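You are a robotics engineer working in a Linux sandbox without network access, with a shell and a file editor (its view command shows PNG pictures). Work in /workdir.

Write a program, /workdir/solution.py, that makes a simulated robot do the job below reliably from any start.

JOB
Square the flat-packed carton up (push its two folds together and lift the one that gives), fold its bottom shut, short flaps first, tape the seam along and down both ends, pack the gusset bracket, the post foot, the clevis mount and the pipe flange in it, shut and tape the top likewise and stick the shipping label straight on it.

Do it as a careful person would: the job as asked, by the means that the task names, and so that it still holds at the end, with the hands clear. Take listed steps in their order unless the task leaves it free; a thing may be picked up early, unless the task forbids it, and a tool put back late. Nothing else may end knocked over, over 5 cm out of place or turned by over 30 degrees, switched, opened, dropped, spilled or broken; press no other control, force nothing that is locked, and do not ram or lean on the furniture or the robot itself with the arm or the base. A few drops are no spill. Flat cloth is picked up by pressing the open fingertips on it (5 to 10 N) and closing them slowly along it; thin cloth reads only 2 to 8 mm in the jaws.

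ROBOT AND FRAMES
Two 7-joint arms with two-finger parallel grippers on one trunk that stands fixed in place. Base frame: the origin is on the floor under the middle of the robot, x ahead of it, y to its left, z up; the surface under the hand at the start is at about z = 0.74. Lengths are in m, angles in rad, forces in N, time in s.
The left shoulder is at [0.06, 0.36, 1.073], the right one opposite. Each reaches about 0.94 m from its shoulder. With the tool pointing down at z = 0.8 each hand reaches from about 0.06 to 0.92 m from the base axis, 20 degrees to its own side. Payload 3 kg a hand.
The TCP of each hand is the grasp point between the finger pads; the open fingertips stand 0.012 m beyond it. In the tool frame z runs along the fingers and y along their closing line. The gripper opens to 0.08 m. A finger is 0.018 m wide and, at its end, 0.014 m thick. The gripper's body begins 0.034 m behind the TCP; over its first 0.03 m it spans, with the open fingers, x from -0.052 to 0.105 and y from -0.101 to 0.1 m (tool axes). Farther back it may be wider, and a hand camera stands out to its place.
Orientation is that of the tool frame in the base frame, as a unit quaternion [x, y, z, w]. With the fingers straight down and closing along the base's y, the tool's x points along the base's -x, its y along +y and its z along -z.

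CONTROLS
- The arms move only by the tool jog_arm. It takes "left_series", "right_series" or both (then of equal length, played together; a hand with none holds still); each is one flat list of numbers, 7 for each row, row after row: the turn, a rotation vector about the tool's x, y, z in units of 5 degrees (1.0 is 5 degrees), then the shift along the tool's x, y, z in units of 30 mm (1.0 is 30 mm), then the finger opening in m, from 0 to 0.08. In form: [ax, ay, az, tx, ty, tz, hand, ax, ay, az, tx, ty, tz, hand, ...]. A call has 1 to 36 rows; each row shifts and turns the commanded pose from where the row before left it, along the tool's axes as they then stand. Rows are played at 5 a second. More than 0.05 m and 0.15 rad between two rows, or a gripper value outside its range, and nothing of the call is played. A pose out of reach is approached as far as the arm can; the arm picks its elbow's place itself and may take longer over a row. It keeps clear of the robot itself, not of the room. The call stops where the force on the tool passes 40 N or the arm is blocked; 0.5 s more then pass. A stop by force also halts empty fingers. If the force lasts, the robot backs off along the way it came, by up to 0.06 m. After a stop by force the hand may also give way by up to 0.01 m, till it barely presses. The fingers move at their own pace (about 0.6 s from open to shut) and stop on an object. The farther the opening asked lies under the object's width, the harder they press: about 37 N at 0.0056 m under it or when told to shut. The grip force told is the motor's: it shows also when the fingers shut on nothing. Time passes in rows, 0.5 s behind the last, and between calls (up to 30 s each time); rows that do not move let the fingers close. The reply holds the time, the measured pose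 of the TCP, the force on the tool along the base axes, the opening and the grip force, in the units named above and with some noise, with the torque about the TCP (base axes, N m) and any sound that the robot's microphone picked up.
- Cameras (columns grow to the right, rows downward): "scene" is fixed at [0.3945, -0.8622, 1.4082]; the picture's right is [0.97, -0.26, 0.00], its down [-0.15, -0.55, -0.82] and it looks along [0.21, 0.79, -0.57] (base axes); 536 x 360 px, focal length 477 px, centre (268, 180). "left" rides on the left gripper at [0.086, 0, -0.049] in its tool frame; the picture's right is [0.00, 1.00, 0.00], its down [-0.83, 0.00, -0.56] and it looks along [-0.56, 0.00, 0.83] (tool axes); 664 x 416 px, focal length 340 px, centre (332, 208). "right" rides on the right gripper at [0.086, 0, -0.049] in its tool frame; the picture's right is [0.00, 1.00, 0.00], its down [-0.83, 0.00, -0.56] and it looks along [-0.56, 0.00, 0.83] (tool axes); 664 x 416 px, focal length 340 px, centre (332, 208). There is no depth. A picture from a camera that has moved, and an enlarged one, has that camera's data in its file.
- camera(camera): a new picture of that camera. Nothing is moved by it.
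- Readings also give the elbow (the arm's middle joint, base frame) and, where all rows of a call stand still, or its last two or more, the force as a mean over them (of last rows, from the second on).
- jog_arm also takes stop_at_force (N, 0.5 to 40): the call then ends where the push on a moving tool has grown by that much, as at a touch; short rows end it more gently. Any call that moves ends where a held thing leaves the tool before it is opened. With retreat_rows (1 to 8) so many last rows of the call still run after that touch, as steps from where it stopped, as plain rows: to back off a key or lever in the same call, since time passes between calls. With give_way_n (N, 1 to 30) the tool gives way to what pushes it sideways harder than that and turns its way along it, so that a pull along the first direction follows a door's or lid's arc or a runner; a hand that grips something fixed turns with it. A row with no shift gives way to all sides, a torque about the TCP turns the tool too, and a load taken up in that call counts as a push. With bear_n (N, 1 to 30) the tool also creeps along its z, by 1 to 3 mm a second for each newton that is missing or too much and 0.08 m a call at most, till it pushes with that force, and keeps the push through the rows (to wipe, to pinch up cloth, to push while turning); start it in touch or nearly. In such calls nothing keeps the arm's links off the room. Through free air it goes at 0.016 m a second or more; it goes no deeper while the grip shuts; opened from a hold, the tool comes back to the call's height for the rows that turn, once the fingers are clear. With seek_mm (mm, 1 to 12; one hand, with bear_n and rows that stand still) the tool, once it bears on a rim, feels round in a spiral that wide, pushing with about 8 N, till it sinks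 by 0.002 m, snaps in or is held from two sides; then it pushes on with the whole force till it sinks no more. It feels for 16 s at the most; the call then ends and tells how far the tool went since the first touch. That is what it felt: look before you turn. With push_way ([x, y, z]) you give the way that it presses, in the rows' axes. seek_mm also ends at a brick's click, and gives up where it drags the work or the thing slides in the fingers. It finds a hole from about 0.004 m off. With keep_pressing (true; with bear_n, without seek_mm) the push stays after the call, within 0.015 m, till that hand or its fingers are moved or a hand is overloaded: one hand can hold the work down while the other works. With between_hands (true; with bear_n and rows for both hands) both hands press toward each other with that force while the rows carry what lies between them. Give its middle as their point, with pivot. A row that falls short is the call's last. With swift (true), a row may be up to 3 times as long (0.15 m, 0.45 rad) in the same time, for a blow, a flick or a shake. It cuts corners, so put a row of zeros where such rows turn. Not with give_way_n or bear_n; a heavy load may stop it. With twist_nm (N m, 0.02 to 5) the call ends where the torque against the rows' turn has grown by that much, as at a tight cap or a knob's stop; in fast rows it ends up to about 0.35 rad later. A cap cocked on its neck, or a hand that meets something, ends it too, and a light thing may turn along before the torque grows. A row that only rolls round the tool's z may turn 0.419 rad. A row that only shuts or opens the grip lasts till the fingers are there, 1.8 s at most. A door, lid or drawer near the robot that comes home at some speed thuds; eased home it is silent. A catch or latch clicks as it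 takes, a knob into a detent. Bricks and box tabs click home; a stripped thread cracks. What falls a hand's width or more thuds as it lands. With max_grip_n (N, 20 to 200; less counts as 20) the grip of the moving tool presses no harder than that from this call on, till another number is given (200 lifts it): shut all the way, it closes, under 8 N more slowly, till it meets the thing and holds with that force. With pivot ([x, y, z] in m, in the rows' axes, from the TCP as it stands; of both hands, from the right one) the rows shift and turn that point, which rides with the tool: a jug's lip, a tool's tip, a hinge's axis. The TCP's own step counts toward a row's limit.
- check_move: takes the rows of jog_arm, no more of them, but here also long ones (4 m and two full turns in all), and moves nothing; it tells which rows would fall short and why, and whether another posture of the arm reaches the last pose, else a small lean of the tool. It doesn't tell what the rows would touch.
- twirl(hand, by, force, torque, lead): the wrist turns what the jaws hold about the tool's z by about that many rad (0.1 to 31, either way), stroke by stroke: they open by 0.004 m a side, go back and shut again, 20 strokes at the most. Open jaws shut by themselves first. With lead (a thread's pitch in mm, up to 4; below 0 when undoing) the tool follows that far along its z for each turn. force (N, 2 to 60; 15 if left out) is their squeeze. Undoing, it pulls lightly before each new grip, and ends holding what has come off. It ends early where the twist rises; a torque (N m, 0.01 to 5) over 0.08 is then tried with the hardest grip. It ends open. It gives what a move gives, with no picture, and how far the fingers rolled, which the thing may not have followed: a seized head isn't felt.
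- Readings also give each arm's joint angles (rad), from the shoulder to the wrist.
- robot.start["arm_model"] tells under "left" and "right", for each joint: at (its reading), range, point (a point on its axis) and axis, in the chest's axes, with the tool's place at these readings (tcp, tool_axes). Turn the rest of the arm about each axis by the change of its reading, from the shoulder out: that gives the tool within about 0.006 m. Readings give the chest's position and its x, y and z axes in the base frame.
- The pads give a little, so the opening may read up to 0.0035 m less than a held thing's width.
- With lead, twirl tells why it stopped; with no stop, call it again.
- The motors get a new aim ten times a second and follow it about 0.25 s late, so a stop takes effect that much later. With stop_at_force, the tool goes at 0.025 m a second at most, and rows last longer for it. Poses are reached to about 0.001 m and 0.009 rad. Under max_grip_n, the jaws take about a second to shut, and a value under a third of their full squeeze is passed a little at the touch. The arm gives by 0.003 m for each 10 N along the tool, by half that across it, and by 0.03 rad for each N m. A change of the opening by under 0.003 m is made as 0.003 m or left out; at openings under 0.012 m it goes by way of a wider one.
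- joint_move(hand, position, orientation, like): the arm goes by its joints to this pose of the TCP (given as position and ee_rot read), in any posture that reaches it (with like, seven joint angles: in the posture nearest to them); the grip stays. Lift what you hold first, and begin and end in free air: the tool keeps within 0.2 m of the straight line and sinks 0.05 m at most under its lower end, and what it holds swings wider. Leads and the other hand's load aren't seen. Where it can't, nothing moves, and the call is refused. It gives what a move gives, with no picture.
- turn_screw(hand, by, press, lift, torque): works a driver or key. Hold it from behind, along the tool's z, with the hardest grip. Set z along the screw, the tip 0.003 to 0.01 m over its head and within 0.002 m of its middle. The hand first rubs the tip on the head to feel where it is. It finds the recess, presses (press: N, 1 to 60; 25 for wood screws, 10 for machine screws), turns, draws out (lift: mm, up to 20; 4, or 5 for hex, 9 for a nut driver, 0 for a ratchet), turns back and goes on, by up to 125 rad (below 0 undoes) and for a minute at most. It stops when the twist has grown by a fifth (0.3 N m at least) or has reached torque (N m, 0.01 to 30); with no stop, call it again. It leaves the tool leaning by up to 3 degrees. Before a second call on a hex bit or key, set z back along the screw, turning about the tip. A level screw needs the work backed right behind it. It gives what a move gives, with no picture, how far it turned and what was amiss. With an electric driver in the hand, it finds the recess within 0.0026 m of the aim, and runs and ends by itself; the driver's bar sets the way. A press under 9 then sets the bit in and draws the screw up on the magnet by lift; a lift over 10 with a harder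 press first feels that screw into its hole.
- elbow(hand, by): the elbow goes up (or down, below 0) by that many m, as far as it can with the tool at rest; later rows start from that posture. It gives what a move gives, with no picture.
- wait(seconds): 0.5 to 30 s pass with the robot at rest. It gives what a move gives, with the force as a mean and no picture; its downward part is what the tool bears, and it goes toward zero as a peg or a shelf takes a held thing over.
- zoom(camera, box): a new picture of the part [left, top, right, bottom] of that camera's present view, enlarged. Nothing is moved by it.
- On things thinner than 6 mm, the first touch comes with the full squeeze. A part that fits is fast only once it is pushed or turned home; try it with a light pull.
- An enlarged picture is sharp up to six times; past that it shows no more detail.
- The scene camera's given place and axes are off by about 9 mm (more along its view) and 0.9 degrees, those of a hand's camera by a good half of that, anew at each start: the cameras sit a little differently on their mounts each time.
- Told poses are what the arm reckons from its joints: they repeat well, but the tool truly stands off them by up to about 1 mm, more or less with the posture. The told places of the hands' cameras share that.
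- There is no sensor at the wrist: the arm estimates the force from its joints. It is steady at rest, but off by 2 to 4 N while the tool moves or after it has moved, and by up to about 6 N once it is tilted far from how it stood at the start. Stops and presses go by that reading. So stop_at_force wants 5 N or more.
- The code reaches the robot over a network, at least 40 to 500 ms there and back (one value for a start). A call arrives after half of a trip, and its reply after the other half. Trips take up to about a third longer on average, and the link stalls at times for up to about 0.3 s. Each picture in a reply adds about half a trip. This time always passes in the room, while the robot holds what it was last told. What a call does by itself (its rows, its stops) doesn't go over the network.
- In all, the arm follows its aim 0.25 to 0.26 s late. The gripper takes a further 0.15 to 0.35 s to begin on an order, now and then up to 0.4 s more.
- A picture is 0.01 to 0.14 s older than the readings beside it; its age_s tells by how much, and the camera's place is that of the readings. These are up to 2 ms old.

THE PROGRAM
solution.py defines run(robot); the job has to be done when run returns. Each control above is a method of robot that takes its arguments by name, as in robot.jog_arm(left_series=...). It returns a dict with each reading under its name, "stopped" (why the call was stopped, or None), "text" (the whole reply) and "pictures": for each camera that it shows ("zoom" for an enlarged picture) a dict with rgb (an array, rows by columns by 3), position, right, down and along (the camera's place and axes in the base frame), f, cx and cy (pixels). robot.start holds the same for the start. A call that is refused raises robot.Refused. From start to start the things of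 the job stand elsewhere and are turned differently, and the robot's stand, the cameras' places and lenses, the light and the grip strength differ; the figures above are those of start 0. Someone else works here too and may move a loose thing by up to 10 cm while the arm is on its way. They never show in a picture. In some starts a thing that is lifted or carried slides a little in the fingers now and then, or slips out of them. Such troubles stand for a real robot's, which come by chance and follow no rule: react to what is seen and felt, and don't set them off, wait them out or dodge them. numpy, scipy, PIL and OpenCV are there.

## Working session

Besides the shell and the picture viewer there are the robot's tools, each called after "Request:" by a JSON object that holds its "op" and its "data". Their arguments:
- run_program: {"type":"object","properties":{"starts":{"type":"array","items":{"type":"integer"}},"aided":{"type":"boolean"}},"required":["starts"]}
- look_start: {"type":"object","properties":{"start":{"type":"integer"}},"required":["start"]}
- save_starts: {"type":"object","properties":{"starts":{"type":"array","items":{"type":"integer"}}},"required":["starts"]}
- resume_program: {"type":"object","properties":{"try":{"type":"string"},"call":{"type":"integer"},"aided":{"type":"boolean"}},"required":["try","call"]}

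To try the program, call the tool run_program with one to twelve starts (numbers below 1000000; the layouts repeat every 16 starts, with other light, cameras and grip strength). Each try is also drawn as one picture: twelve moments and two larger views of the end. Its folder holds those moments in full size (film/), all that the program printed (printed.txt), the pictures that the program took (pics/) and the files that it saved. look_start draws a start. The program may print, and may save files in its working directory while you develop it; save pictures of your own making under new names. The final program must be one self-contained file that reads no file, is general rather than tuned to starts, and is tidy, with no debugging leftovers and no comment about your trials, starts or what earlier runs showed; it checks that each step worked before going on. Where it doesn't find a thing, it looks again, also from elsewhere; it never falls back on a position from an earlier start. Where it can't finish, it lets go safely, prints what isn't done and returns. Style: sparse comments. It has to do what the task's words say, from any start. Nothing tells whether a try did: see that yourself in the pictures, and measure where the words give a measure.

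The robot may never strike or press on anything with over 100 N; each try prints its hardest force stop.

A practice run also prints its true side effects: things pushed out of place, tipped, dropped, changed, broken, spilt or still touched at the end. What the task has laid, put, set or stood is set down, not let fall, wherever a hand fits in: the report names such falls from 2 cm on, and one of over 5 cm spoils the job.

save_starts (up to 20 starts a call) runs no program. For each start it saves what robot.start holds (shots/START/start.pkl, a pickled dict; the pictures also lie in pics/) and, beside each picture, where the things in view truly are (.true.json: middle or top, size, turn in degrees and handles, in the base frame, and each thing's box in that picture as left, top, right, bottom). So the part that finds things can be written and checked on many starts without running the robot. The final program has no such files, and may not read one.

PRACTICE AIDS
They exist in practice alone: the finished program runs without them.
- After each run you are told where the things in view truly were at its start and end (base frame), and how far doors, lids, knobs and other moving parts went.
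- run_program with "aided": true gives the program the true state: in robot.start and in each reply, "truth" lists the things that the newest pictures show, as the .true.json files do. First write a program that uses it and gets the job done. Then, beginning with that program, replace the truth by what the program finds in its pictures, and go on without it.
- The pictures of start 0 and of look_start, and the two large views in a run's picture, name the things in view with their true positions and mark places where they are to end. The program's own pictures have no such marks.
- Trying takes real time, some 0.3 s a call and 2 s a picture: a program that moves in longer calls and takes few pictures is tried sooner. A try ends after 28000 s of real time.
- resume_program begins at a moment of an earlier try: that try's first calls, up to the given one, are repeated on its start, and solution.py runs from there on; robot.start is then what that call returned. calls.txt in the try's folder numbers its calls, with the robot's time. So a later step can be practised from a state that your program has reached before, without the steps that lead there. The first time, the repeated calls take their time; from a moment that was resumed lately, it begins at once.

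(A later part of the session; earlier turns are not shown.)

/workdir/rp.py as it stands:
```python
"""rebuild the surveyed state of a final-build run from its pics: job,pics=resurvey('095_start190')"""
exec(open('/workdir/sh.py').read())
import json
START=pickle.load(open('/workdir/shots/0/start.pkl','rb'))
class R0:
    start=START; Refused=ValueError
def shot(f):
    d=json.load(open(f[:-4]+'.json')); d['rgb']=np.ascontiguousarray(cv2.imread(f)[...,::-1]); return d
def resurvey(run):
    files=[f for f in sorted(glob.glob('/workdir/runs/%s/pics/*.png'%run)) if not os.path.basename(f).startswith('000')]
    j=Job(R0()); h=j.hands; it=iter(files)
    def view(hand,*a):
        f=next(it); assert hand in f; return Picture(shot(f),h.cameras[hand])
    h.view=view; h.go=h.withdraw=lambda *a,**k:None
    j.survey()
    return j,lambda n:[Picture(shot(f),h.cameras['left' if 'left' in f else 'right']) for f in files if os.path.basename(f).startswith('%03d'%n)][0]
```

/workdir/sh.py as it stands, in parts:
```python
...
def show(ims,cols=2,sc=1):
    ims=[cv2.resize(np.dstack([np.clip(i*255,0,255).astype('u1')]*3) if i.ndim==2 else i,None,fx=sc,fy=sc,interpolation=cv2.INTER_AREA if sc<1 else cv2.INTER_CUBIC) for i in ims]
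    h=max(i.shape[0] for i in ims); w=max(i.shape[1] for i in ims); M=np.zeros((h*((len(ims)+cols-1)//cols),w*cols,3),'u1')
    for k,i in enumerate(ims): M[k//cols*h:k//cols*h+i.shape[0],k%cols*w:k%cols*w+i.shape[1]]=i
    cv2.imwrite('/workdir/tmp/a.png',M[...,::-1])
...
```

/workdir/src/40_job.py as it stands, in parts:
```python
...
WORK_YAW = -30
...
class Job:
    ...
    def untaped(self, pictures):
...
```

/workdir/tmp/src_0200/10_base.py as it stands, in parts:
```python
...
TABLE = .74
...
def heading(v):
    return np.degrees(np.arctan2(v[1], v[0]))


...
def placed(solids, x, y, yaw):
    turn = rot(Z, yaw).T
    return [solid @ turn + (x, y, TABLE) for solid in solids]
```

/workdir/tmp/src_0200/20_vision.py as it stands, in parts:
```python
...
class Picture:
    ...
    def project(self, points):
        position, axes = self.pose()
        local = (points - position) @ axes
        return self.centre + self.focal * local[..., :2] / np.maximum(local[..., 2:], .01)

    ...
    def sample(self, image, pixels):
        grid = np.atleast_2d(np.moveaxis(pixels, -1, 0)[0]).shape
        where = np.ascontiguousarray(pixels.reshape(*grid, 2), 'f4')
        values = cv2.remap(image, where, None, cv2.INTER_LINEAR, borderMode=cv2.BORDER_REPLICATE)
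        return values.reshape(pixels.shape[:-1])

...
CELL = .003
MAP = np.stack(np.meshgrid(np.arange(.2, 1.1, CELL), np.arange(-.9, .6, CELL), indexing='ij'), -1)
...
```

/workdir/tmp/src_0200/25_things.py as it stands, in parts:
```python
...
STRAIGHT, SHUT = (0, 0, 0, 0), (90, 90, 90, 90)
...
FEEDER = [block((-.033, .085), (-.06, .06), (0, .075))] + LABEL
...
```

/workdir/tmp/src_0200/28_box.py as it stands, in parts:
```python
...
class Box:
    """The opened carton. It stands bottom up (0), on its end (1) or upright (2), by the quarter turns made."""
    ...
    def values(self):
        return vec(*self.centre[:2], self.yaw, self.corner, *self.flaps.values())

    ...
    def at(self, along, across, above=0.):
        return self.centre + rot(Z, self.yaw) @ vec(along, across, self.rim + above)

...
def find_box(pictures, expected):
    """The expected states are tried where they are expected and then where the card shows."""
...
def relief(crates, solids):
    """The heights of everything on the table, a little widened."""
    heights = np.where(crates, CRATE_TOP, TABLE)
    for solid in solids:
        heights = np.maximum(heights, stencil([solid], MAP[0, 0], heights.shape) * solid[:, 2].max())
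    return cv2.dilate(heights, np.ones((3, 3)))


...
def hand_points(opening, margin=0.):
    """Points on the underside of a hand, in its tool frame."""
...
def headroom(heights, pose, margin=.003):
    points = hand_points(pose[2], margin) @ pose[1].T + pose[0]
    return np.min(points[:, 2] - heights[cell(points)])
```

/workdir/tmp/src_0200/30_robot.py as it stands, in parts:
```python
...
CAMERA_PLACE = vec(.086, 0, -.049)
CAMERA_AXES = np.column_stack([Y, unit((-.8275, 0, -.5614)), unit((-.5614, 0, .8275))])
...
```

View /workdir/tmp/a.png

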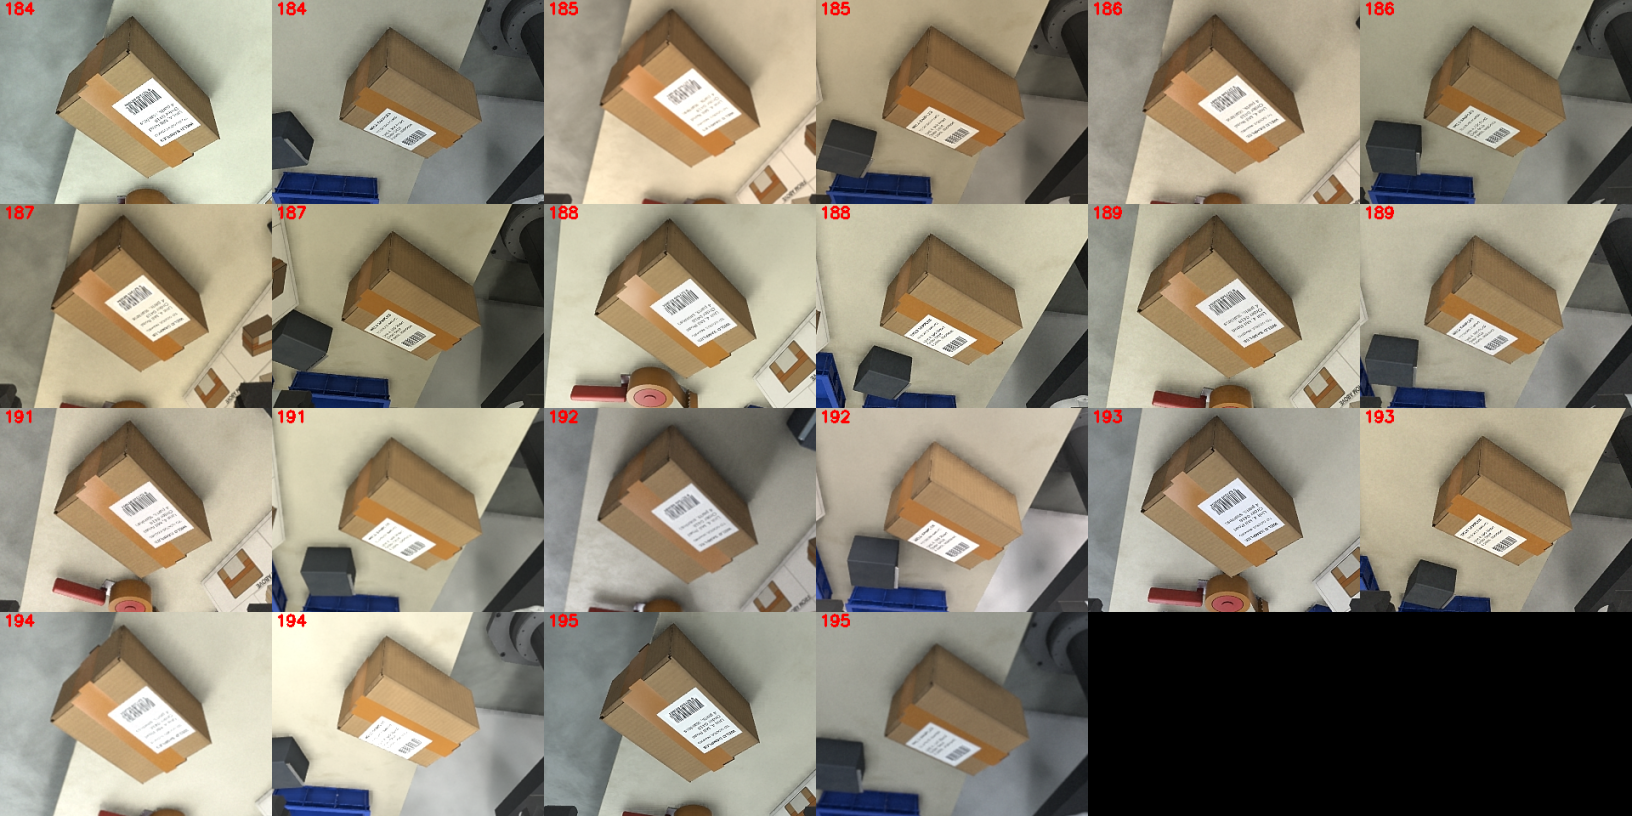

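```bash
cd /workdir && for k in 194 189 195; do ls runs/095_start$k/pics | grep png | sed 's/.png//' | sort -n | tr '\n' ' '; echo; echo; done; sed -n '/^def tape_shows/,/^def relief/p' src/28_box.py
```

```text
000_left 000_right 000_scene 004_left 008_right 012_left 016_left 019_left 023_right 027_right 031_left 033_left 049_left 051_left 066_left 068_left 085_right 088_left 089_right 106_right 109_left 110_right 126_right 129_left 130_right 145_right 148_left 149_right 166_right 169_left 170_right 186_right 190_left 191_right 208_right 211_left 212_right 225_right 228_left 229_right 241_right 244_left 245_right 248_right 268_right 271_right 275_right 280_right 282_right 303_right 305_right 313_right 317_left 318_right 321_right 338_right 341_right 346_right 350_right 352_right 373_right 375_right 383_right 386_left 387_right 391_right 408_right 411_right 415_right 419_right 421_right 443_right 445_right 453_right 456_left 457_right 460_right 476_right 479_left 480_right 496_right 499_left 500_right 512_right 515_left 516_right 526_right 529_left 530_right 533_left 537_left 540_left 543_right 553_left 557_left 559_left 562_right 573_left 577_left 579_left 582_right 592_left 596_left 598_left 601_right 612_left 616_right 619_left 620_right 630_right 633_left 634_right 637_right 654_right 657_right 661_right 665_right 667_right 689_right 691_right 700_right 703_left 704_right 707_right 710_left 720_left 736_right 739_left 740_right 743_right 

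000_left 000_right 000_scene 004_left 008_right 012_left 016_left 019_left 023_right 027_right 031_left 033_left 049_left 051_left 068_right 072_left 073_right 090_right 093_left 095_right 111_right 114_left 115_right 133_right 136_left 137_right 154_right 157_left 158_right 175_right 179_left 180_right 192_right 196_left 197_right 209_right 212_left 213_right 216_right 236_right 239_right 243_right 248_right 250_right 270_right 272_right 281_right 284_left 285_right 288_right 304_right 308_left 309_right 325_right 328_left 329_right 341_right 344_left 345_right 356_right 359_left 360_right 371_right 374_left 375_right 386_right 389_left 390_right 393_left 397_left 399_left 402_right 413_left 417_left 419_left 424_left 429_left 432_left 435_left 437_left 440_right 451_left 455_left 457_left 460_right 470_left 475_left 477_left 488_left 492_left 495_left 498_left 500_left 503_right 514_left 518_right 521_left 522_right 533_right 536_left 537_right 540_right 557_right 560_right 564_right 568_right 570_right 590_right 592_right 600_right 603_left 604_right 608_right 611_left 621_left 637_right 640_left 641_right 644_right 

000_left 000_right 000_scene 004_left 008_right 012_left 015_left 019_left 023_right 027_right 031_left 033_left 049_left 051_left 061_left 065_left 069_left 071_left 086_left 088_left 104_right 108_left 109_right 124_right 128_left 129_right 144_right 148_left 149_right 163_right 167_left 168_right 182_right 186_left 187_right 203_right 206_left 207_right 223_right 226_left 227_right 244_right 247_left 248_right 260_right 264_left 265_right 277_right 280_left 281_right 284_right 303_right 306_right 310_right 314_right 317_right 338_right 341_right 349_right 352_left 353_right 356_right 373_right 376_left 377_right 393_right 396_left 397_right 409_right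 412_left 413_right 423_right 426_left 427_right 430_left 435_left 437_left 440_right 450_left 455_left 457_left 460_right 470_left 474_left 476_left 481_left 486_left 489_left 492_left 494_left 497_right 507_left 511_left 514_left 517_right 527_left 531_right 534_left 535_right 547_right 550_left 551_right 554_right 572_right 575_right 579_right 583_right 585_right 607_right 609_right 618_right 621_left 622_right 625_right 629_left 639_left 655_right 658_left 659_right 662_right 

def tape_shows(picture, box, spots):
    """For each spot (along, above) on the carton's centre line, whether it is redder or shinier than the card beside it."""
    lanes = -.01, 0, .01, -.05, -.04, .04, .05
    pixels = picture.project(np.array([[box.at(along, across, above) for across in lanes] for along, above in spots]))
    samples = np.array([picture.sample(image, pixels) for image in (picture.red, picture.light, picture.warm)])
    red, light, warm = np.median(samples[..., :3], axis=2) - np.median(samples[..., 3:], axis=2)
    return (red + .15 * np.clip(light, 0, .25) > .05) | (warm > .16)


def under_flap(angle, lean, out):
    """How far from the hinge the fingertips must stay for the fingers to clear the edge of a spread flap."""
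    wedge = -angle - lean
    return max(out, FLAP - (.012 * cos(wedge) - .0085) / sin(wedge)) if wedge > 3 else out


def relief(crates, solids):
```

View /workdir/runs/095_start194/film.png

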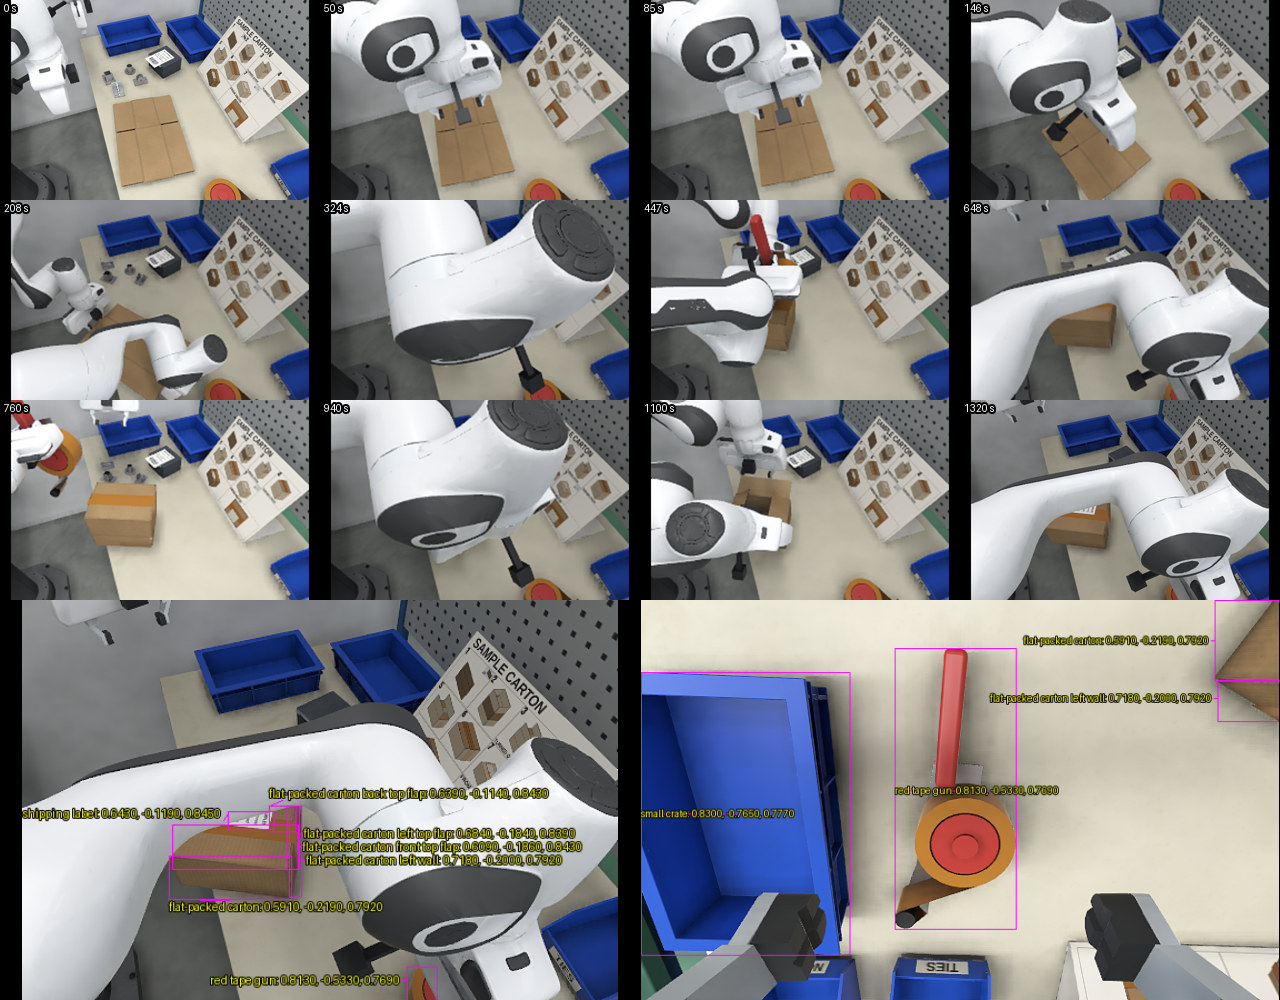

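```bash
cd /workdir && python3 - <<'E'
exec(open('sh.py').read())
ims=[]
for n in ('317_left','318_right','386_left','387_right','456_left','457_right'):
    im=cv2.imread('runs/095_start194/pics/%s.png'%n)[...,::-1][90:330,170:490].copy(); cv2.putText(im,n,(4,16),0,.6,(255,0,0),2); ims.append(im)
show(ims[0::2]+ims[1::2],3,1.6)
E
cat > tmp/r2.py <<'E'
exec(open('/workdir/rp.py').read())
j,P=resurvey('095_start194')
for a,b in((317,318),(386,387),(456,457),(703,704)):
    pics=[P(a),P(b)]; box=find_box(pics,[Box(0 if a<700 else 2,*j.work[:2],WORK_YAW,90,*SHUT)]); j.box=box; print(a,np.round(box.values(),3),j.untaped(pics))
    for p in pics:
        lanes = -.01, 0, .01, -.05, -.04, .04, .05
        px=p.project(np.array([[box.at(al,ac,.002) for ac in lanes] for al in np.linspace(-.09,.09,7)]))
        s=np.array([p.sample(i,px) for i in (p.red,p.light,p.warm)]); red,light,warm=np.median(s[...,:3],axis=2)-np.median(s[...,3:],axis=2)
        print('  ',(red+.15*np.clip(light,0,.25)).round(3),warm.round(2),light.round(2))
E
python3 tmp/r2.py
```

```text
317 [  0.636  -0.163 -27.655  89.545  90.     89.834  85.231  87.269] the seam is not taped all along
   [0.004 0.098 0.129 0.157 0.175 0.165 0.137] [0.   0.13 0.29 0.45 0.49 0.46 0.29] [-0.03  0.03 -0.01 -0.09 -0.13 -0.12 -0.05]
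   [0.002 0.179 0.175 0.176 0.178 0.175 0.176] [0.01 0.54 0.52 0.54 0.54 0.55 0.53] [-0.   -0.13 -0.11 -0.11 -0.13 -0.14 -0.13]
386 [  0.642  -0.162 -24.877  89.545  89.922  89.825  84.852  87.182] the seam is not taped all along
   [0.001 0.094 0.131 0.168 0.173 0.154 0.119] [-0.01  0.12  0.32  0.45  0.5   0.43  0.25] [-0.03  0.04 -0.03 -0.11 -0.12 -0.1  -0.03]
   [0.002 0.175 0.175 0.175 0.179 0.178 0.177] [-0.    0.52  0.53  0.54  0.54  0.55  0.54] [-0.   -0.13 -0.1  -0.12 -0.13 -0.14 -0.12]
456 [  0.645  -0.161 -23.933  89.51   89.88   89.83   83.763  84.73 ] None
   [0.041 0.091 0.131 0.159 0.17  0.158 0.125] [-0.1   0.08  0.28  0.42  0.49  0.45  0.28] [ 0.19  0.06 -0.02 -0.08 -0.11 -0.11 -0.05]
   [0.174 0.173 0.174 0.179 0.176 0.178 0.176] [0.51 0.52 0.53 0.55 0.54 0.54 0.54] [-0.1  -0.12 -0.11 -0.11 -0.13 -0.14 -0.13]
703 [  0.626  -0.15  -27.336  94.582  89.313  90.     86.329  87.524] None
   [0.112 0.132 0.147 0.158 0.168 0.175 0.173] [0.22 0.3  0.37 0.4  0.48 0.54 0.53] [-0.01 -0.05 -0.08 -0.1  -0.11 -0.13 -0.11]
   [0.182 0.18  0.183 0.182 0.181 0.182 0.182] [0.56 0.55 0.56 0.57 0.55 0.55 0.54] [-0.14 -0.13 -0.14 -0.12 -0.13 -0.14 -0.13]
```

View /workdir/tmp/a.png

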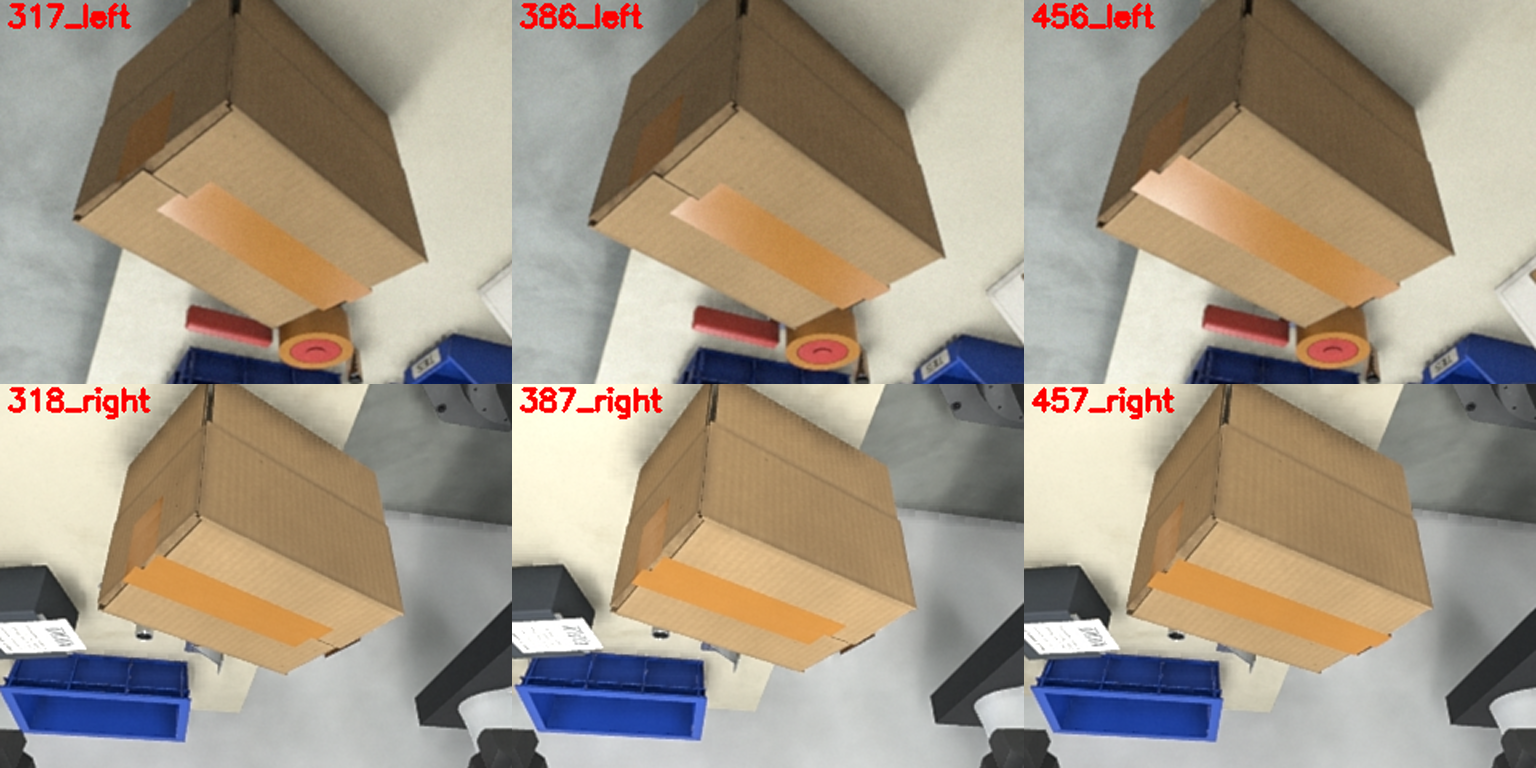

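```bash
cd /workdir && grep -c "" runs/092_start170/log.txt; grep -h "Trying again\|Interrupted" runs/079*/printed.txt runs/088*/printed.txt runs/092*/printed.txt runs/095*/printed.txt | cut -c1-70 | sort | uniq -c | sort -rn; grep -l "not taped all along\|down both ends" runs/0[789]*/printed.txt; grep -n "run_tape\|press_on_top\|roll" runs/092_start170/log.txt | cut -c1-200 | head -30; cat dev.py | head -70
```

```text
123
     15 Trying again: what was held has left the fingers
      7 Trying again: there is no room to grip the clevis mount
      7 Interrupted: what was held has left the fingers
      6 Trying again: the clevis mount is not gripped
      6 Trying again: the carton is not to be seen
      5 Trying again: the right arm finds no way
      5 Interrupted: the carton is not where it was
      4 Trying again: there is no free spot for the clevis mount
      4 Trying again: the tape gun is not to be seen
      4 Trying again: the seam is not taped all along
      4 Trying again: the long flaps are not held shut
      4 Trying again: the gusset bracket is not where it was
      4 Trying again: the clevis mount is not where it was
      3 Trying again: there is no room to grip the pipe flange
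      3 Trying again: the tape does not go down both ends
      3 Trying again: the post foot is not where it was
      3 Trying again: a flap is not spread
      3 Interrupted: the right arm finds no way
      2 Trying again: the pipe flange is not where it was
      1 Trying again: the lying carton is not to be seen
      1 Trying again: stopped in row 6 (left hand): the force on the tool pass
      1 Trying again: stopped in row 4 (left hand): the force on the tool pass
      1 Trying again: stopped in row 3 (left hand): the force on the tool pass
      1 Trying again: stopped in row 2 (left hand): the force on the tool pass
      1 Trying again: stopped in row 1 (left hand): the force on the tool pass
      1 Interrupted: the carton is not to be seen
      1 Interrupted: stopped in row 5 (left hand): the force on the tool passe
      1 Interrupted: stopped in row 3 (right hand): the force on the tool pass
runs/076_start37/printed.txt
runs/076_start43/printed.txt
runs/076_start47/printed.txt
runs/079_start34/printed.txt
runs/079_start43/printed.txt
runs/079_start44/printed.txt
runs/088_start164/printed.txt
runs/092_start179/printed.txt
runs/094_start178/printed.txt
runs/095_start194/printed.txt
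42:258 t509 run_tape
47:264 t525   T press_on_top [97  2 16] shift [-2  0  0] F [2 0 2] [ 0 -2 10] open 22.1
48:265 t526   T press_on_top [97  2 15] shift [-2  0 -2] F [3 0 8] [ 0 -2 10] open 22.1
51:270 t547   Q run_tape right [ 0.21 -0.18  0.54  2.96  2.85  1.26 -1.2 ]
53:271 t549   Q run_tape right [ 0.19 -0.18  0.53  2.96  2.82  1.27 -1.2 ]
100:492 t1000 run_tape
106:499 t1017   T press_on_top [95  0 14] shift [-4  0  0] F [3 1 2] [-1  1 13] open 22.1
108:500 t1018   T press_on_top [95  0 14] shift [-4  0 -2] F [3 1 8] [-1  1 13] open 22.1
115:509 t1050   Q run_tape right [-0.53 -0.26  1.18  3.    2.71  1.45 -0.38]


# ================= development harness (not part of the final program)
import pickle,zlib,base64,traceback,time as _time
np.set_printoptions(suppress=True,linewidth=200)
class Proxy:
    def __init__(s,r): s.r=r; s.start=r.start; s.Refused=r.Refused; s.n=0; s.t=r.start['time']; s.truth={}; s.f=open('log.txt','w'); s.states={}; s.shots=[]; s.pic=0
    def log(s,*a): print('%d t%.0f'%(s.n,s.t),*a,file=s.f,flush=True)
    def __getattr__(s,k):
        def call(**kw):
            s.n+=1; r=getattr(s.r,k)(**kw); s.t=r.get('time',s.t)
            if r.get('truth') and k in('camera','zoom'):
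                for t in r['truth']: s.truth[t['name'].replace('flat-packed carton','C').strip()]=dict(t,n=s.n)
            if k in('camera','zoom'):
                p=r['pictures'][kw['camera'] if k=='camera' else 'zoom']; f=sys._getframe(); w=[]
                while f: w+=[f.f_code.co_name] if f.f_code.co_name in vars(Job) else []; f=f.f_back
                s.shots.append(dict(n=s.n,cam=kw['camera'],where=w,pic={a:(np.array(v) if a!='rgb' else cv2.imencode('.png',v)[1]) for a,v in p.items()},truth=r.get('truth'),aim=dict(s.job.hands.aim),box=s.job.box and (s.job.box.turns,*s.job.box.values())))
            for l in r['text'].split('\n'):
                if not l.startswith(('left_','right_','time','chest')) and 'joints allow' not in l and not('as much as was asked' in l and sys._getframe(3).f_code.co_name in('set_down','stand_up','put_gun_back')) and 'stops so far' not in l and k not in('camera','zoom') and l.strip(): s.log('  >',re.sub(r'the force on the tool |; the commanded pose.*|\(the readings.*?\)|, approached as far as the arm can| by as much as was asked|\(1 is at the shoulder\)','',l)[:150])
            if k=='jog_arm' and SPY:
                T={t['name']:t for c in SPY for t in s.r.camera(camera=c)['truth']}; b=s.job.box; M=rot(Z,b.yaw).T; p=vec(*r['right_position']); R=Rotation.from_quat(r['right_ee_rot']).as_matrix(); g=T.get('red tape gun'); c=T.get('flat-packed carton')
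                s.log('SPY','L' if 'left_series' in kw else 'R',(M@(p+R@vec(-.175,-.033,0)-b.at(0,0))*1000).round(),g and (R.T@(vec(*g['centre'])-p)*1000).round(),c and (c['centre'],c['yaw']),(M@r['right_force']).round(),(R.T@r['right_moment']).round(2))
            if k=='jog_arm':
                F=[np.linalg.norm(r[h+'_force']) for h in HANDS]; f=sys._getframe()
                while f.f_back and f.f_code.co_name not in vars(Job): f=f.f_back
                for h in HANDS:
                    q=vec(*r[h+'_joint angles'])
                    if h+'_series' in kw and abs(q[:,None]-s.job.hands.arms[h].limits).min()<.06: s.log('  Q',f.f_code.co_name,h,q.round(2))
                if f.f_code.co_name=='run_tape' and 'right_series' in kw and TAPE_LOG:
                    g=sys._getframe()
                    while g.f_back is not f: g=g.f_back
                    b=s.job.box; M=rot(Z,b.yaw).T; p=vec(*r['right_position'])+Rotation.from_quat(r['right_ee_rot']).as_matrix()@f.f_locals['roller']
                    if g.f_code.co_name!='roll' or TAPE_LOG>1: s.log('  T',g.f_code.co_name,(M@(p-b.at(0,0))*1000).round().astype(int),'shift',(M@f.f_locals['shift']*1000).round().astype(int),'F',(M@r['right_force']).round().astype(int),(M@r['left_force']).round().astype(int),'open %.1f'%(r['right_opening']*1000))
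                if 'left_series' in kw and r['left_elbow'][1]>.40: s.log('  E',f.f_code.co_name,np.round(r['left_elbow'],2),np.round(r['left_joint angles'],1))
                if max(F)>FORCE_LOG: s.log('  F',f.f_code.co_name,f.f_lineno,*[np.round(r[h+'_force']).astype(int) for h in HANDS])
            return r
        return call
import sys
SPY=[]; FORCE_LOG=17; TAPE_LOG=1
def carton_truth(t):
    if 'C' not in t: return ''
    s='C%s y%.0f t%s '%(np.round(t['C']['centre'],3),t['C']['yaw'],t['C']['tilt'])
    for n in sorted(t):
        if 'now' in t[n] and t[n]['n']>=t['C']['n']-3 and abs(t[n]['now'])>1.5: s+=''.join(w[0] if w!='bottom' else 'B' for w in n.split()[1:3])+':%.0f '%t[n]['now']
    return s
def rel(P,h,name):
    t=P.truth.get(name); p,R=P.job.hands.pose(h)
    return t and ((R.T@(vec(*t['centre'])-p)*1000).round(),t['yaw'],t.get('tilt'),P.n-t['n'])
def watch(name):
    f=getattr(Job,name)
    def g(job,*a,**k):
        P=job.hands.robot
        if not name.startswith(('look','follow','metal','draw')):
            P.log(name,*[x if not isinstance(x,tuple) else np.round(x,3) for x in a if isinstance(x,(str,int,tuple)) and name not in('put_gun_back','run_tape')][:2]); h=job.hands; r=h.robot; h.robot=None; reply=h.reply; h.reply={k:v for k,v in reply.items() if k not in('pictures','arm_model','truth')}
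            P.states[P.n]=name,zlib.compress(pickle.dumps(plain(job))); h.robot=r; h.reply=reply
        try:
            v=f(job,*a,**k)
            if name=='metal_inside': P.log(' inside',round(float(v),3))
            if name=='raise_gun':
                d=rel(P,'right','red tape gun'); P.log(' droop',round(v,1),d and (d[0],round(heading((-d[0][0],d[0][2])),1),d[-1]),'grip',job.hands.reply['right_finger_force'])
            return v
        except Trouble as t: P.log('!!',name,t); raise
        finally:
            if name in('look_at_box','follow_box') and job.box: P.log(name,job.box.turns,job.box.values()[:2].round(4),job.box.values()[2:].round().astype(int),LAST,'|',carton_truth(P.truth))
            if name=='look_at_lying': P.log(name,job.lying.round(3),LAST,'|',carton_truth(P.truth))
            if name in('survey','look_for_parts'): P.log(name,job.edge,{n[:4]:(p[:2].round(3).tolist(),n in P.truth and ((p[:2]-P.truth[n]['centre'][:2])*1000).round().tolist()) for n,p in job.parts.items()})
            if name=='take_part': P.log(' took',a[0],'opening',job.hands.opening('left'),LAST,rel(P,'left',a[0]))
    g.__name__=name; setattr(Job,name,g)
def plain(o):
    if type(o).__name__ in('Job','Hands','Arm','Camera','Box','Kind'): return ('OBJ',type(o).__name__,plain(vars(o)))
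```

```bash
cd /workdir && python3 - <<'E'
exec(open('sh.py').read())
ims=[]
for k,ns in((189,('475_left','477_left','488_left','498_left','500_left')),(195,('474_left','476_left','481_left','492_left'))):
  for n in ns:
    im=cv2.imread('runs/095_start%d/pics/%s.png'%(k,n))[...,::-1].copy(); cv2.putText(im,'%d %s'%(k,n),(4,26),0,.9,(255,0,0),2); ims.append(im)
show(ims,3,.75)
E
awk '$1>=425 && $1<=450' runs/095_start189/calls.txt | tr '\n' ';'; echo; awk '$1>=428 && $1<=450' runs/095_start195/calls.txt | tr '\n' ';'; grep -n camera runs/095_start189/calls.txt | awk '{print $1}' | cut -d: -f1 | tail -38 | tr '\n' ' '
```

```text
425 919.2 s jog_arm;426 920.9 s jog_arm;427 923.0 s jog_arm;428 925.0 s jog_arm;429 926.7 s jog_arm;430 928.2 s joint_move;431 929.7 s jog_arm;432 932.5 s joint_move;433 934.2 s jog_arm;434 934.6 s camera;435 938.0 s jog_arm;436 941.7 s joint_move;437 943.0 s jog_arm;438 943.4 s camera;439 947.4 s joint_move;440 948.7 s jog_arm;441 949.1 s camera;442 951.4 s joint_move;443 953.3 s jog_arm;444 953.7 s camera;445 955.6 s jog_arm;446 956.0 s camera;447 958.3 s jog_arm;448 960.2 s jog_arm;449 960.6 s camera;450 963.2 s jog_arm;
428 793.3 s joint_move;429 795.0 s jog_arm;430 795.1 s camera;431 798.2 s jog_arm;432 801.8 s joint_move;433 802.8 s jog_arm;434 803.0 s camera;435 807.3 s joint_move;436 808.3 s jog_arm;437 808.5 s camera;438 813.1 s joint_move;439 814.7 s jog_arm;440 814.9 s camera;441 816.4 s jog_arm;442 816.5 s camera;443 818.5 s jog_arm;444 820.1 s jog_arm;445 820.2 s camera;446 822.4 s jog_arm;447 825.4 s jog_arm;448 826.9 s jog_arm;449 830.4 s jog_arm;450 832.0 s jog_arm;398 402 404 407 417 421 423 434 438 441 444 446 449 459 463 466 467 477 480 481 484 500 503 507 511 513 532 534 542 545 546 549 552 562 577 580 581 584 
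```

View /workdir/tmp/a.png

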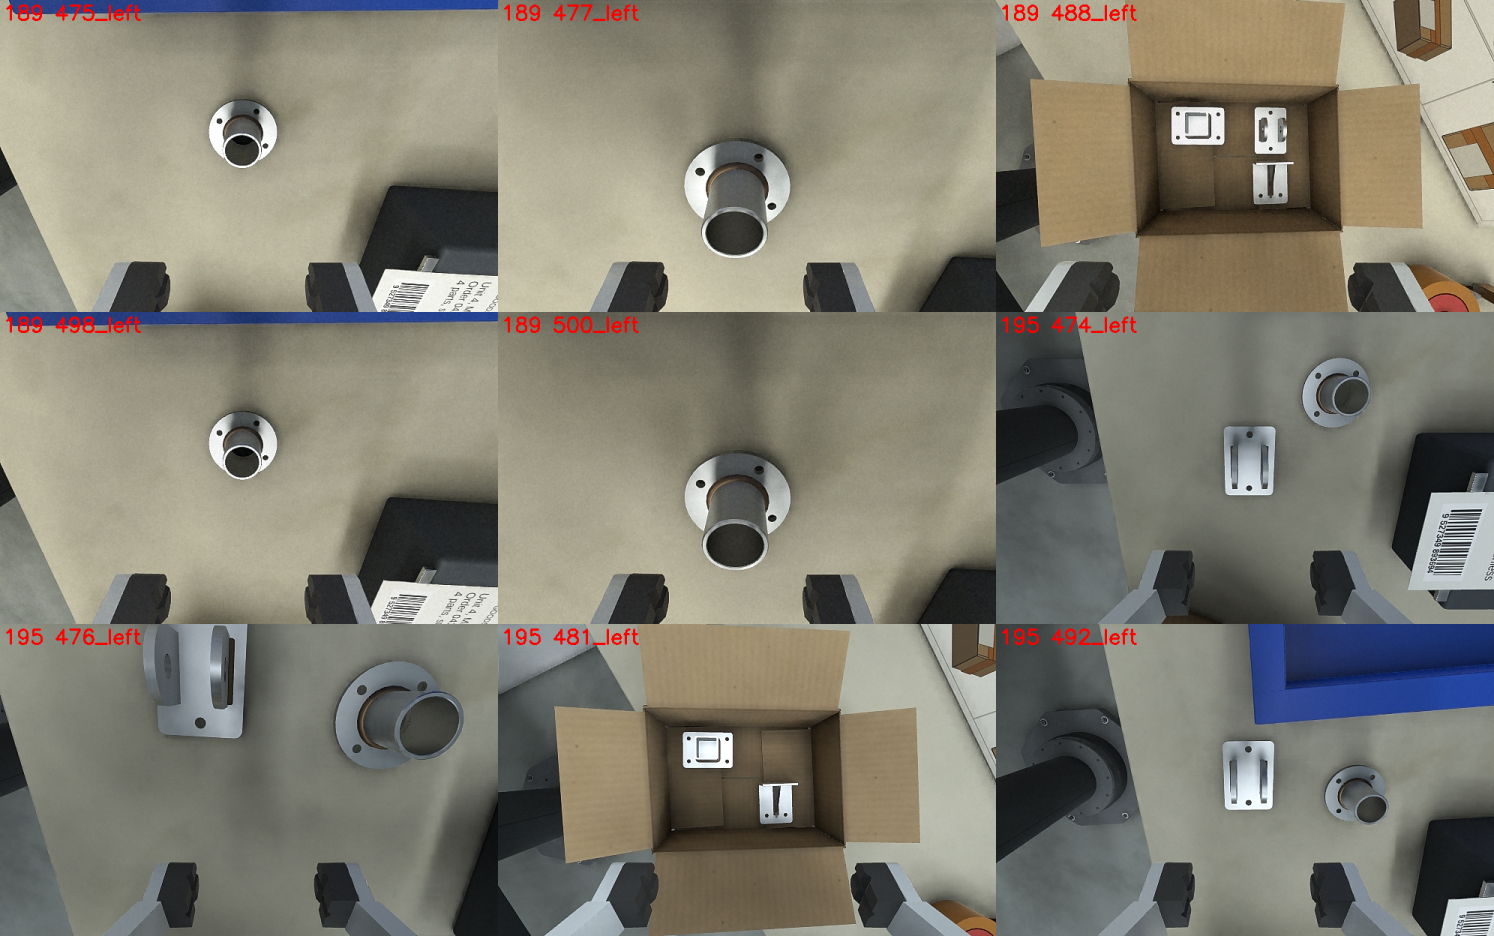

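```bash
cd /workdir && cat > tmp/r3.py <<'E'
exec(open('/workdir/rp.py').read())
ims=[]
for run,ns in (('095_start189',(477,500)),('095_start195',(51,71))):
    j,P=resurvey(run); print(run,j.edge,j.label,{k:v.round(3) for k,v in j.parts.items()})
    for n in ns:
        p=P(n); pos,ax=p.told; R=ax@CAMERA_AXES.T; tcp=pos-R@CAMERA_PLACE-.03*Z
        print(n,tcp.round(4),'yaw',round(heading(-R[:,0]),1),'z',R[:,2].round(2))
        H=relief(j.crates,placed(FEEDER,*j.label)); im=np.dstack([((H-TABLE)/.08*160).astype('u1')]*3); im=cv2.resize(im,None,fx=10,fy=10,interpolation=cv2.INTER_NEAREST)
        pts=hand_points(.047,0)@R.T+tcp; print('  headroom',headroom(H,(tcp,R,.047),0),headroom(H,(tcp,R,.047),.003),headroom(H,(tcp,R,.047),.008),headroom(H,(tcp,R,.047),.012))
        for q in pts:
            u=((q[:2]-MAP[0,0,:2])/CELL*10+5).astype(int); cv2.circle(im,(int(u[1]),int(u[0])),3,(255,0,0) if q[2]<.816 else (0,255,0),-1)
        c=((tcp[:2]-MAP[0,0,:2])/CELL*10).astype(int); ims.append(im[max(c[0]-450,0):c[0]+450,max(c[1]-450,0):c[1]+450][::2,::2].copy())
    if '195' in run: ims+= [P(n).rgb[::1,100:560] for n in (49,51,61,71)]
show(ims,4,.85)
E
python3 tmp/r3.py; awk '$1>=24 && $1<=62' runs/095_start195/calls.txt | tr '\n' ';'
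```

```text
095_start189 0.3980000000000002 [ 0.75411143  0.08854397 -3.8554225 ] {'clevis mount': array([ 0.639,  0.051, 74.562]), 'post foot': array([  0.495,   0.156, -25.259]), 'gusset bracket': array([ 0.519,  0.062, 73.653]), 'pipe flange': array([0.605, 0.198, 0.   ])}
477 [0.6046 0.1969 0.7755] yaw -89.8 z [-0.    0.14 -0.99]
  headroom 0.007454186568834675 0.007454186568834675 0.007454186568834675 0.007454186568834675
500 [0.6055 0.1968 0.7754] yaw -89.8 z [ 0.    0.14 -0.99]
  headroom 0.007242203430220084 0.007242203430220084 0.007242203430220084 0.007242203430220084
095_start195 0.4970000000000003 [ 0.79944718  0.05935835 -0.06949816] {'clevis mount': array([ 0.701,  0.037, 70.685]), 'pipe flange': array([0.702, 0.15 , 0.   ]), 'post foot': array([ 0.532,  0.077, 86.849]), 'gusset bracket': array([  0.562,  -0.015, 142.154])}
51 [0.7003 0.036  0.7808] yaw -109.3 z [-0. -0. -1.]
  headroom -0.04632663238297985 -0.04633083238297986 -0.04633783238297984 -0.04634343238297978
71 [0.7004 0.0356 0.7803] yaw -109.9 z [-0. -0. -1.]
  headroom -0.04674109521495473 -0.04674499521495479 -0.04675149521495481 -0.046756695214954735
24 41.0 s jog_arm;25 41.1 s camera;26 42.7 s jog_arm;27 42.8 s camera;28 44.8 s jog_arm;29 46.4 s jog_arm;30 47.2 s jog_arm;31 50.3 s jog_arm;32 51.1 s jog_arm;33 53.2 s jog_arm;34 54.8 s jog_arm;35 56.3 s jog_arm;36 58.4 s joint_move;37 60.6 s joint_move;38 62.2 s jog_arm;39 62.3 s camera;40 63.9 s jog_arm;41 64.0 s camera;42 66.0 s jog_arm;43 67.6 s jog_arm;44 69.4 s jog_arm;45 71.9 s jog_arm;46 73.9 s jog_arm;47 77.3 s joint_move;48 78.7 s jog_arm;49 78.9 s camera;50 85.8 s joint_move;51 86.9 s jog_arm;52 87.0 s camera;53 98.6 s joint_move;54 101.5 s jog_arm;55 101.6 s camera;56 103.2 s jog_arm;57 103.3 s camera;58 105.5 s jog_arm;59 107.5 s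 jog_arm;60 109.0 s jog_arm;61 110.4 s jog_arm;62 112.1 s jog_arm;
```

View /workdir/tmp/a.png

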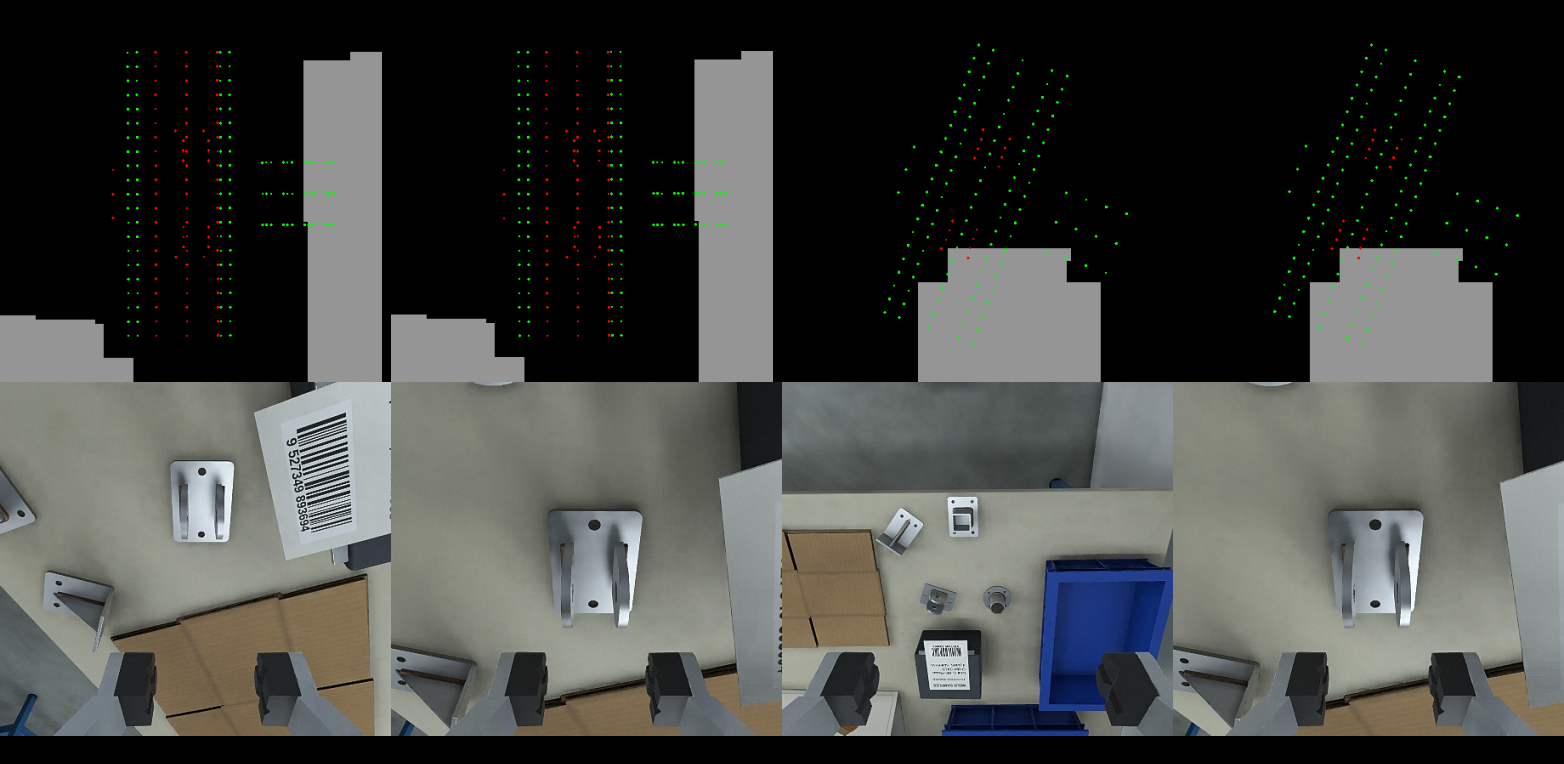

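```bash
cd /workdir && awk '$1>=419 && $1<=431' runs/095_start189/calls.txt | tr '\n' ';'; echo; awk '$1>=442 && $1<=452' runs/095_start189/calls.txt | tr '\n' ';'; echo; grep -B3 -A2 "passed its limit" runs/079*/log.txt runs/088*/log.txt runs/092*/log.txt | grep -v "^--" | cut -c6-200 | grep -v "Trying\|!!" | head -70; sed -n '/^FEEDER/,/^$/p;/^LABEL =/p' src/25_things.py | head
```

```text
419 910.9 s joint_move;420 912.8 s jog_arm;421 913.2 s camera;422 915.1 s jog_arm;423 915.5 s camera;424 917.8 s jog_arm;425 919.2 s jog_arm;426 920.9 s jog_arm;427 923.0 s jog_arm;428 925.0 s jog_arm;429 926.7 s jog_arm;430 928.2 s joint_move;431 929.7 s jog_arm;
442 951.4 s joint_move;443 953.3 s jog_arm;444 953.7 s camera;445 955.6 s jog_arm;446 956.0 s camera;447 958.3 s jog_arm;448 960.2 s jog_arm;449 960.6 s camera;450 963.2 s jog_arm;451 967.3 s jog_arm;452 969.0 s jog_arm;
079_start49/log.txt-62 t106 slide_flat
079_start49/log.txt-78 t129 look_at_lying [  0.405  -0.022 -46.08    2.089] [0.99] | C[ 0.478 -0.097  0.742] y-46 t0 lw:2 
079_start49/log.txt-78 t129 unfold
079_start49/log.txt:84 t141   > stopped in row 3 (left hand): passed its limit at 40 N 
079_start49/log.txt-92 t152 look_at_lying [  0.404  -0.021 -46.025   2.056] [1.0] | C[ 0.477 -0.095  0.742] y-46 t0 lw:2 
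079_start49/log.txt-92 t152 slide_flat
079_start51/log.txt-29 t43  took post foot opening 0.0296 [0.46] (array([ 2., -0., 19.]), -94.0, 0, 2)
079_start51/log.txt-36 t55 park clevis mount
079_start51/log.txt-36 t55 take_part clevis mount [-180.      25.       0.       0.009]
079_start51/log.txt:42 t62   > stopped in row 4 (left hand): passed its limit at 40 N 
079_start51/log.txt-42 t62  took clevis mount opening 0.0367 [0.77] (array([-8., -1., 20.]), 71.0, 0, 1)
079_start51/log.txt-50 t78 look_for_parts 0.4970000000000003 {'clev': ([0.7, 0.036], [-1.0, -1.0]), 'post': ([0.542, 0.091], [-1.0, -1.0]), 'pipe': ([0.702, 0.15], [-0.0, -1.0]), 'guss': ([0.561,
079_start51/log.txt-50 t78 park clevis mount
088_start173/log.txt-296 t550 quarter_turn
088_start173/log.txt-315 t592 look_at_box 2 [ 0.5661 -0.1784] [-26  94   1  -1   1   1] [0.72] | 
088_start173/log.txt-315 t592 spread [ 90 -90] 135
088_start173/log.txt:321 t606   > stopped in row 5 (left hand): passed its limit at 40 N 
088_start173/log.txt-336 t628 look_at_box 2 [ 0.5041 -0.1294] [-21  93   0   0 -19 -19] [0.86] | 
088_start173/log.txt-336 t628 spread [ 90 -90] 135
092_start176/log.txt-258 t531 put_gun_back
092_start176/log.txt-275 t560 look_at_box 0 [ 0.619  -0.1853] [-30  88  90  91  90  87] [0.73] | 
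092_start176/log.txt-278 t566 quarter_turn
092_start176/log.txt:287 t594   > stopped in row 3 (right hand): passed its limit at 40 N 
092_start176/log.txt-295 t609 look_at_box 1 [ 0.5737 -0.1749] [-4 94  3  0 -5  1] [0.27] | 
092_start176/log.txt-295 t609 quarter_turn
092_start180/log.txt-317 t624 park gusset bracket
092_start180/log.txt-317 t624 take_part gusset bracket [-180.     15.      0.      0.02]
092_start180/log.txt-321 t639   F close_on 1075 [ 2  0 33] [-1 -2  0]
092_start180/log.txt:323 t641   > stopped in row 2 (left hand): passed its limit at 51 N 
092_start180/log.txt-323 t641  took gusset bracket opening 0.0678 [0.86] None
092_start180/log.txt-328 t649  inside 0.125
092_start180/log.txt-335 t663 look_for_parts 0.45200000000000023 {'clev': ([0.497, 0.239], False), 'post': ([0.495, 0.116], False), 'pipe': ([0.618, 0.126], False), 'guss': ([0.587, 0.189], False
LABEL = [block((-.057, .057), (-.038, .038), (.0748, .075))]
FEEDER = [block((-.033, .085), (-.06, .06), (0, .075))] + LABEL
```

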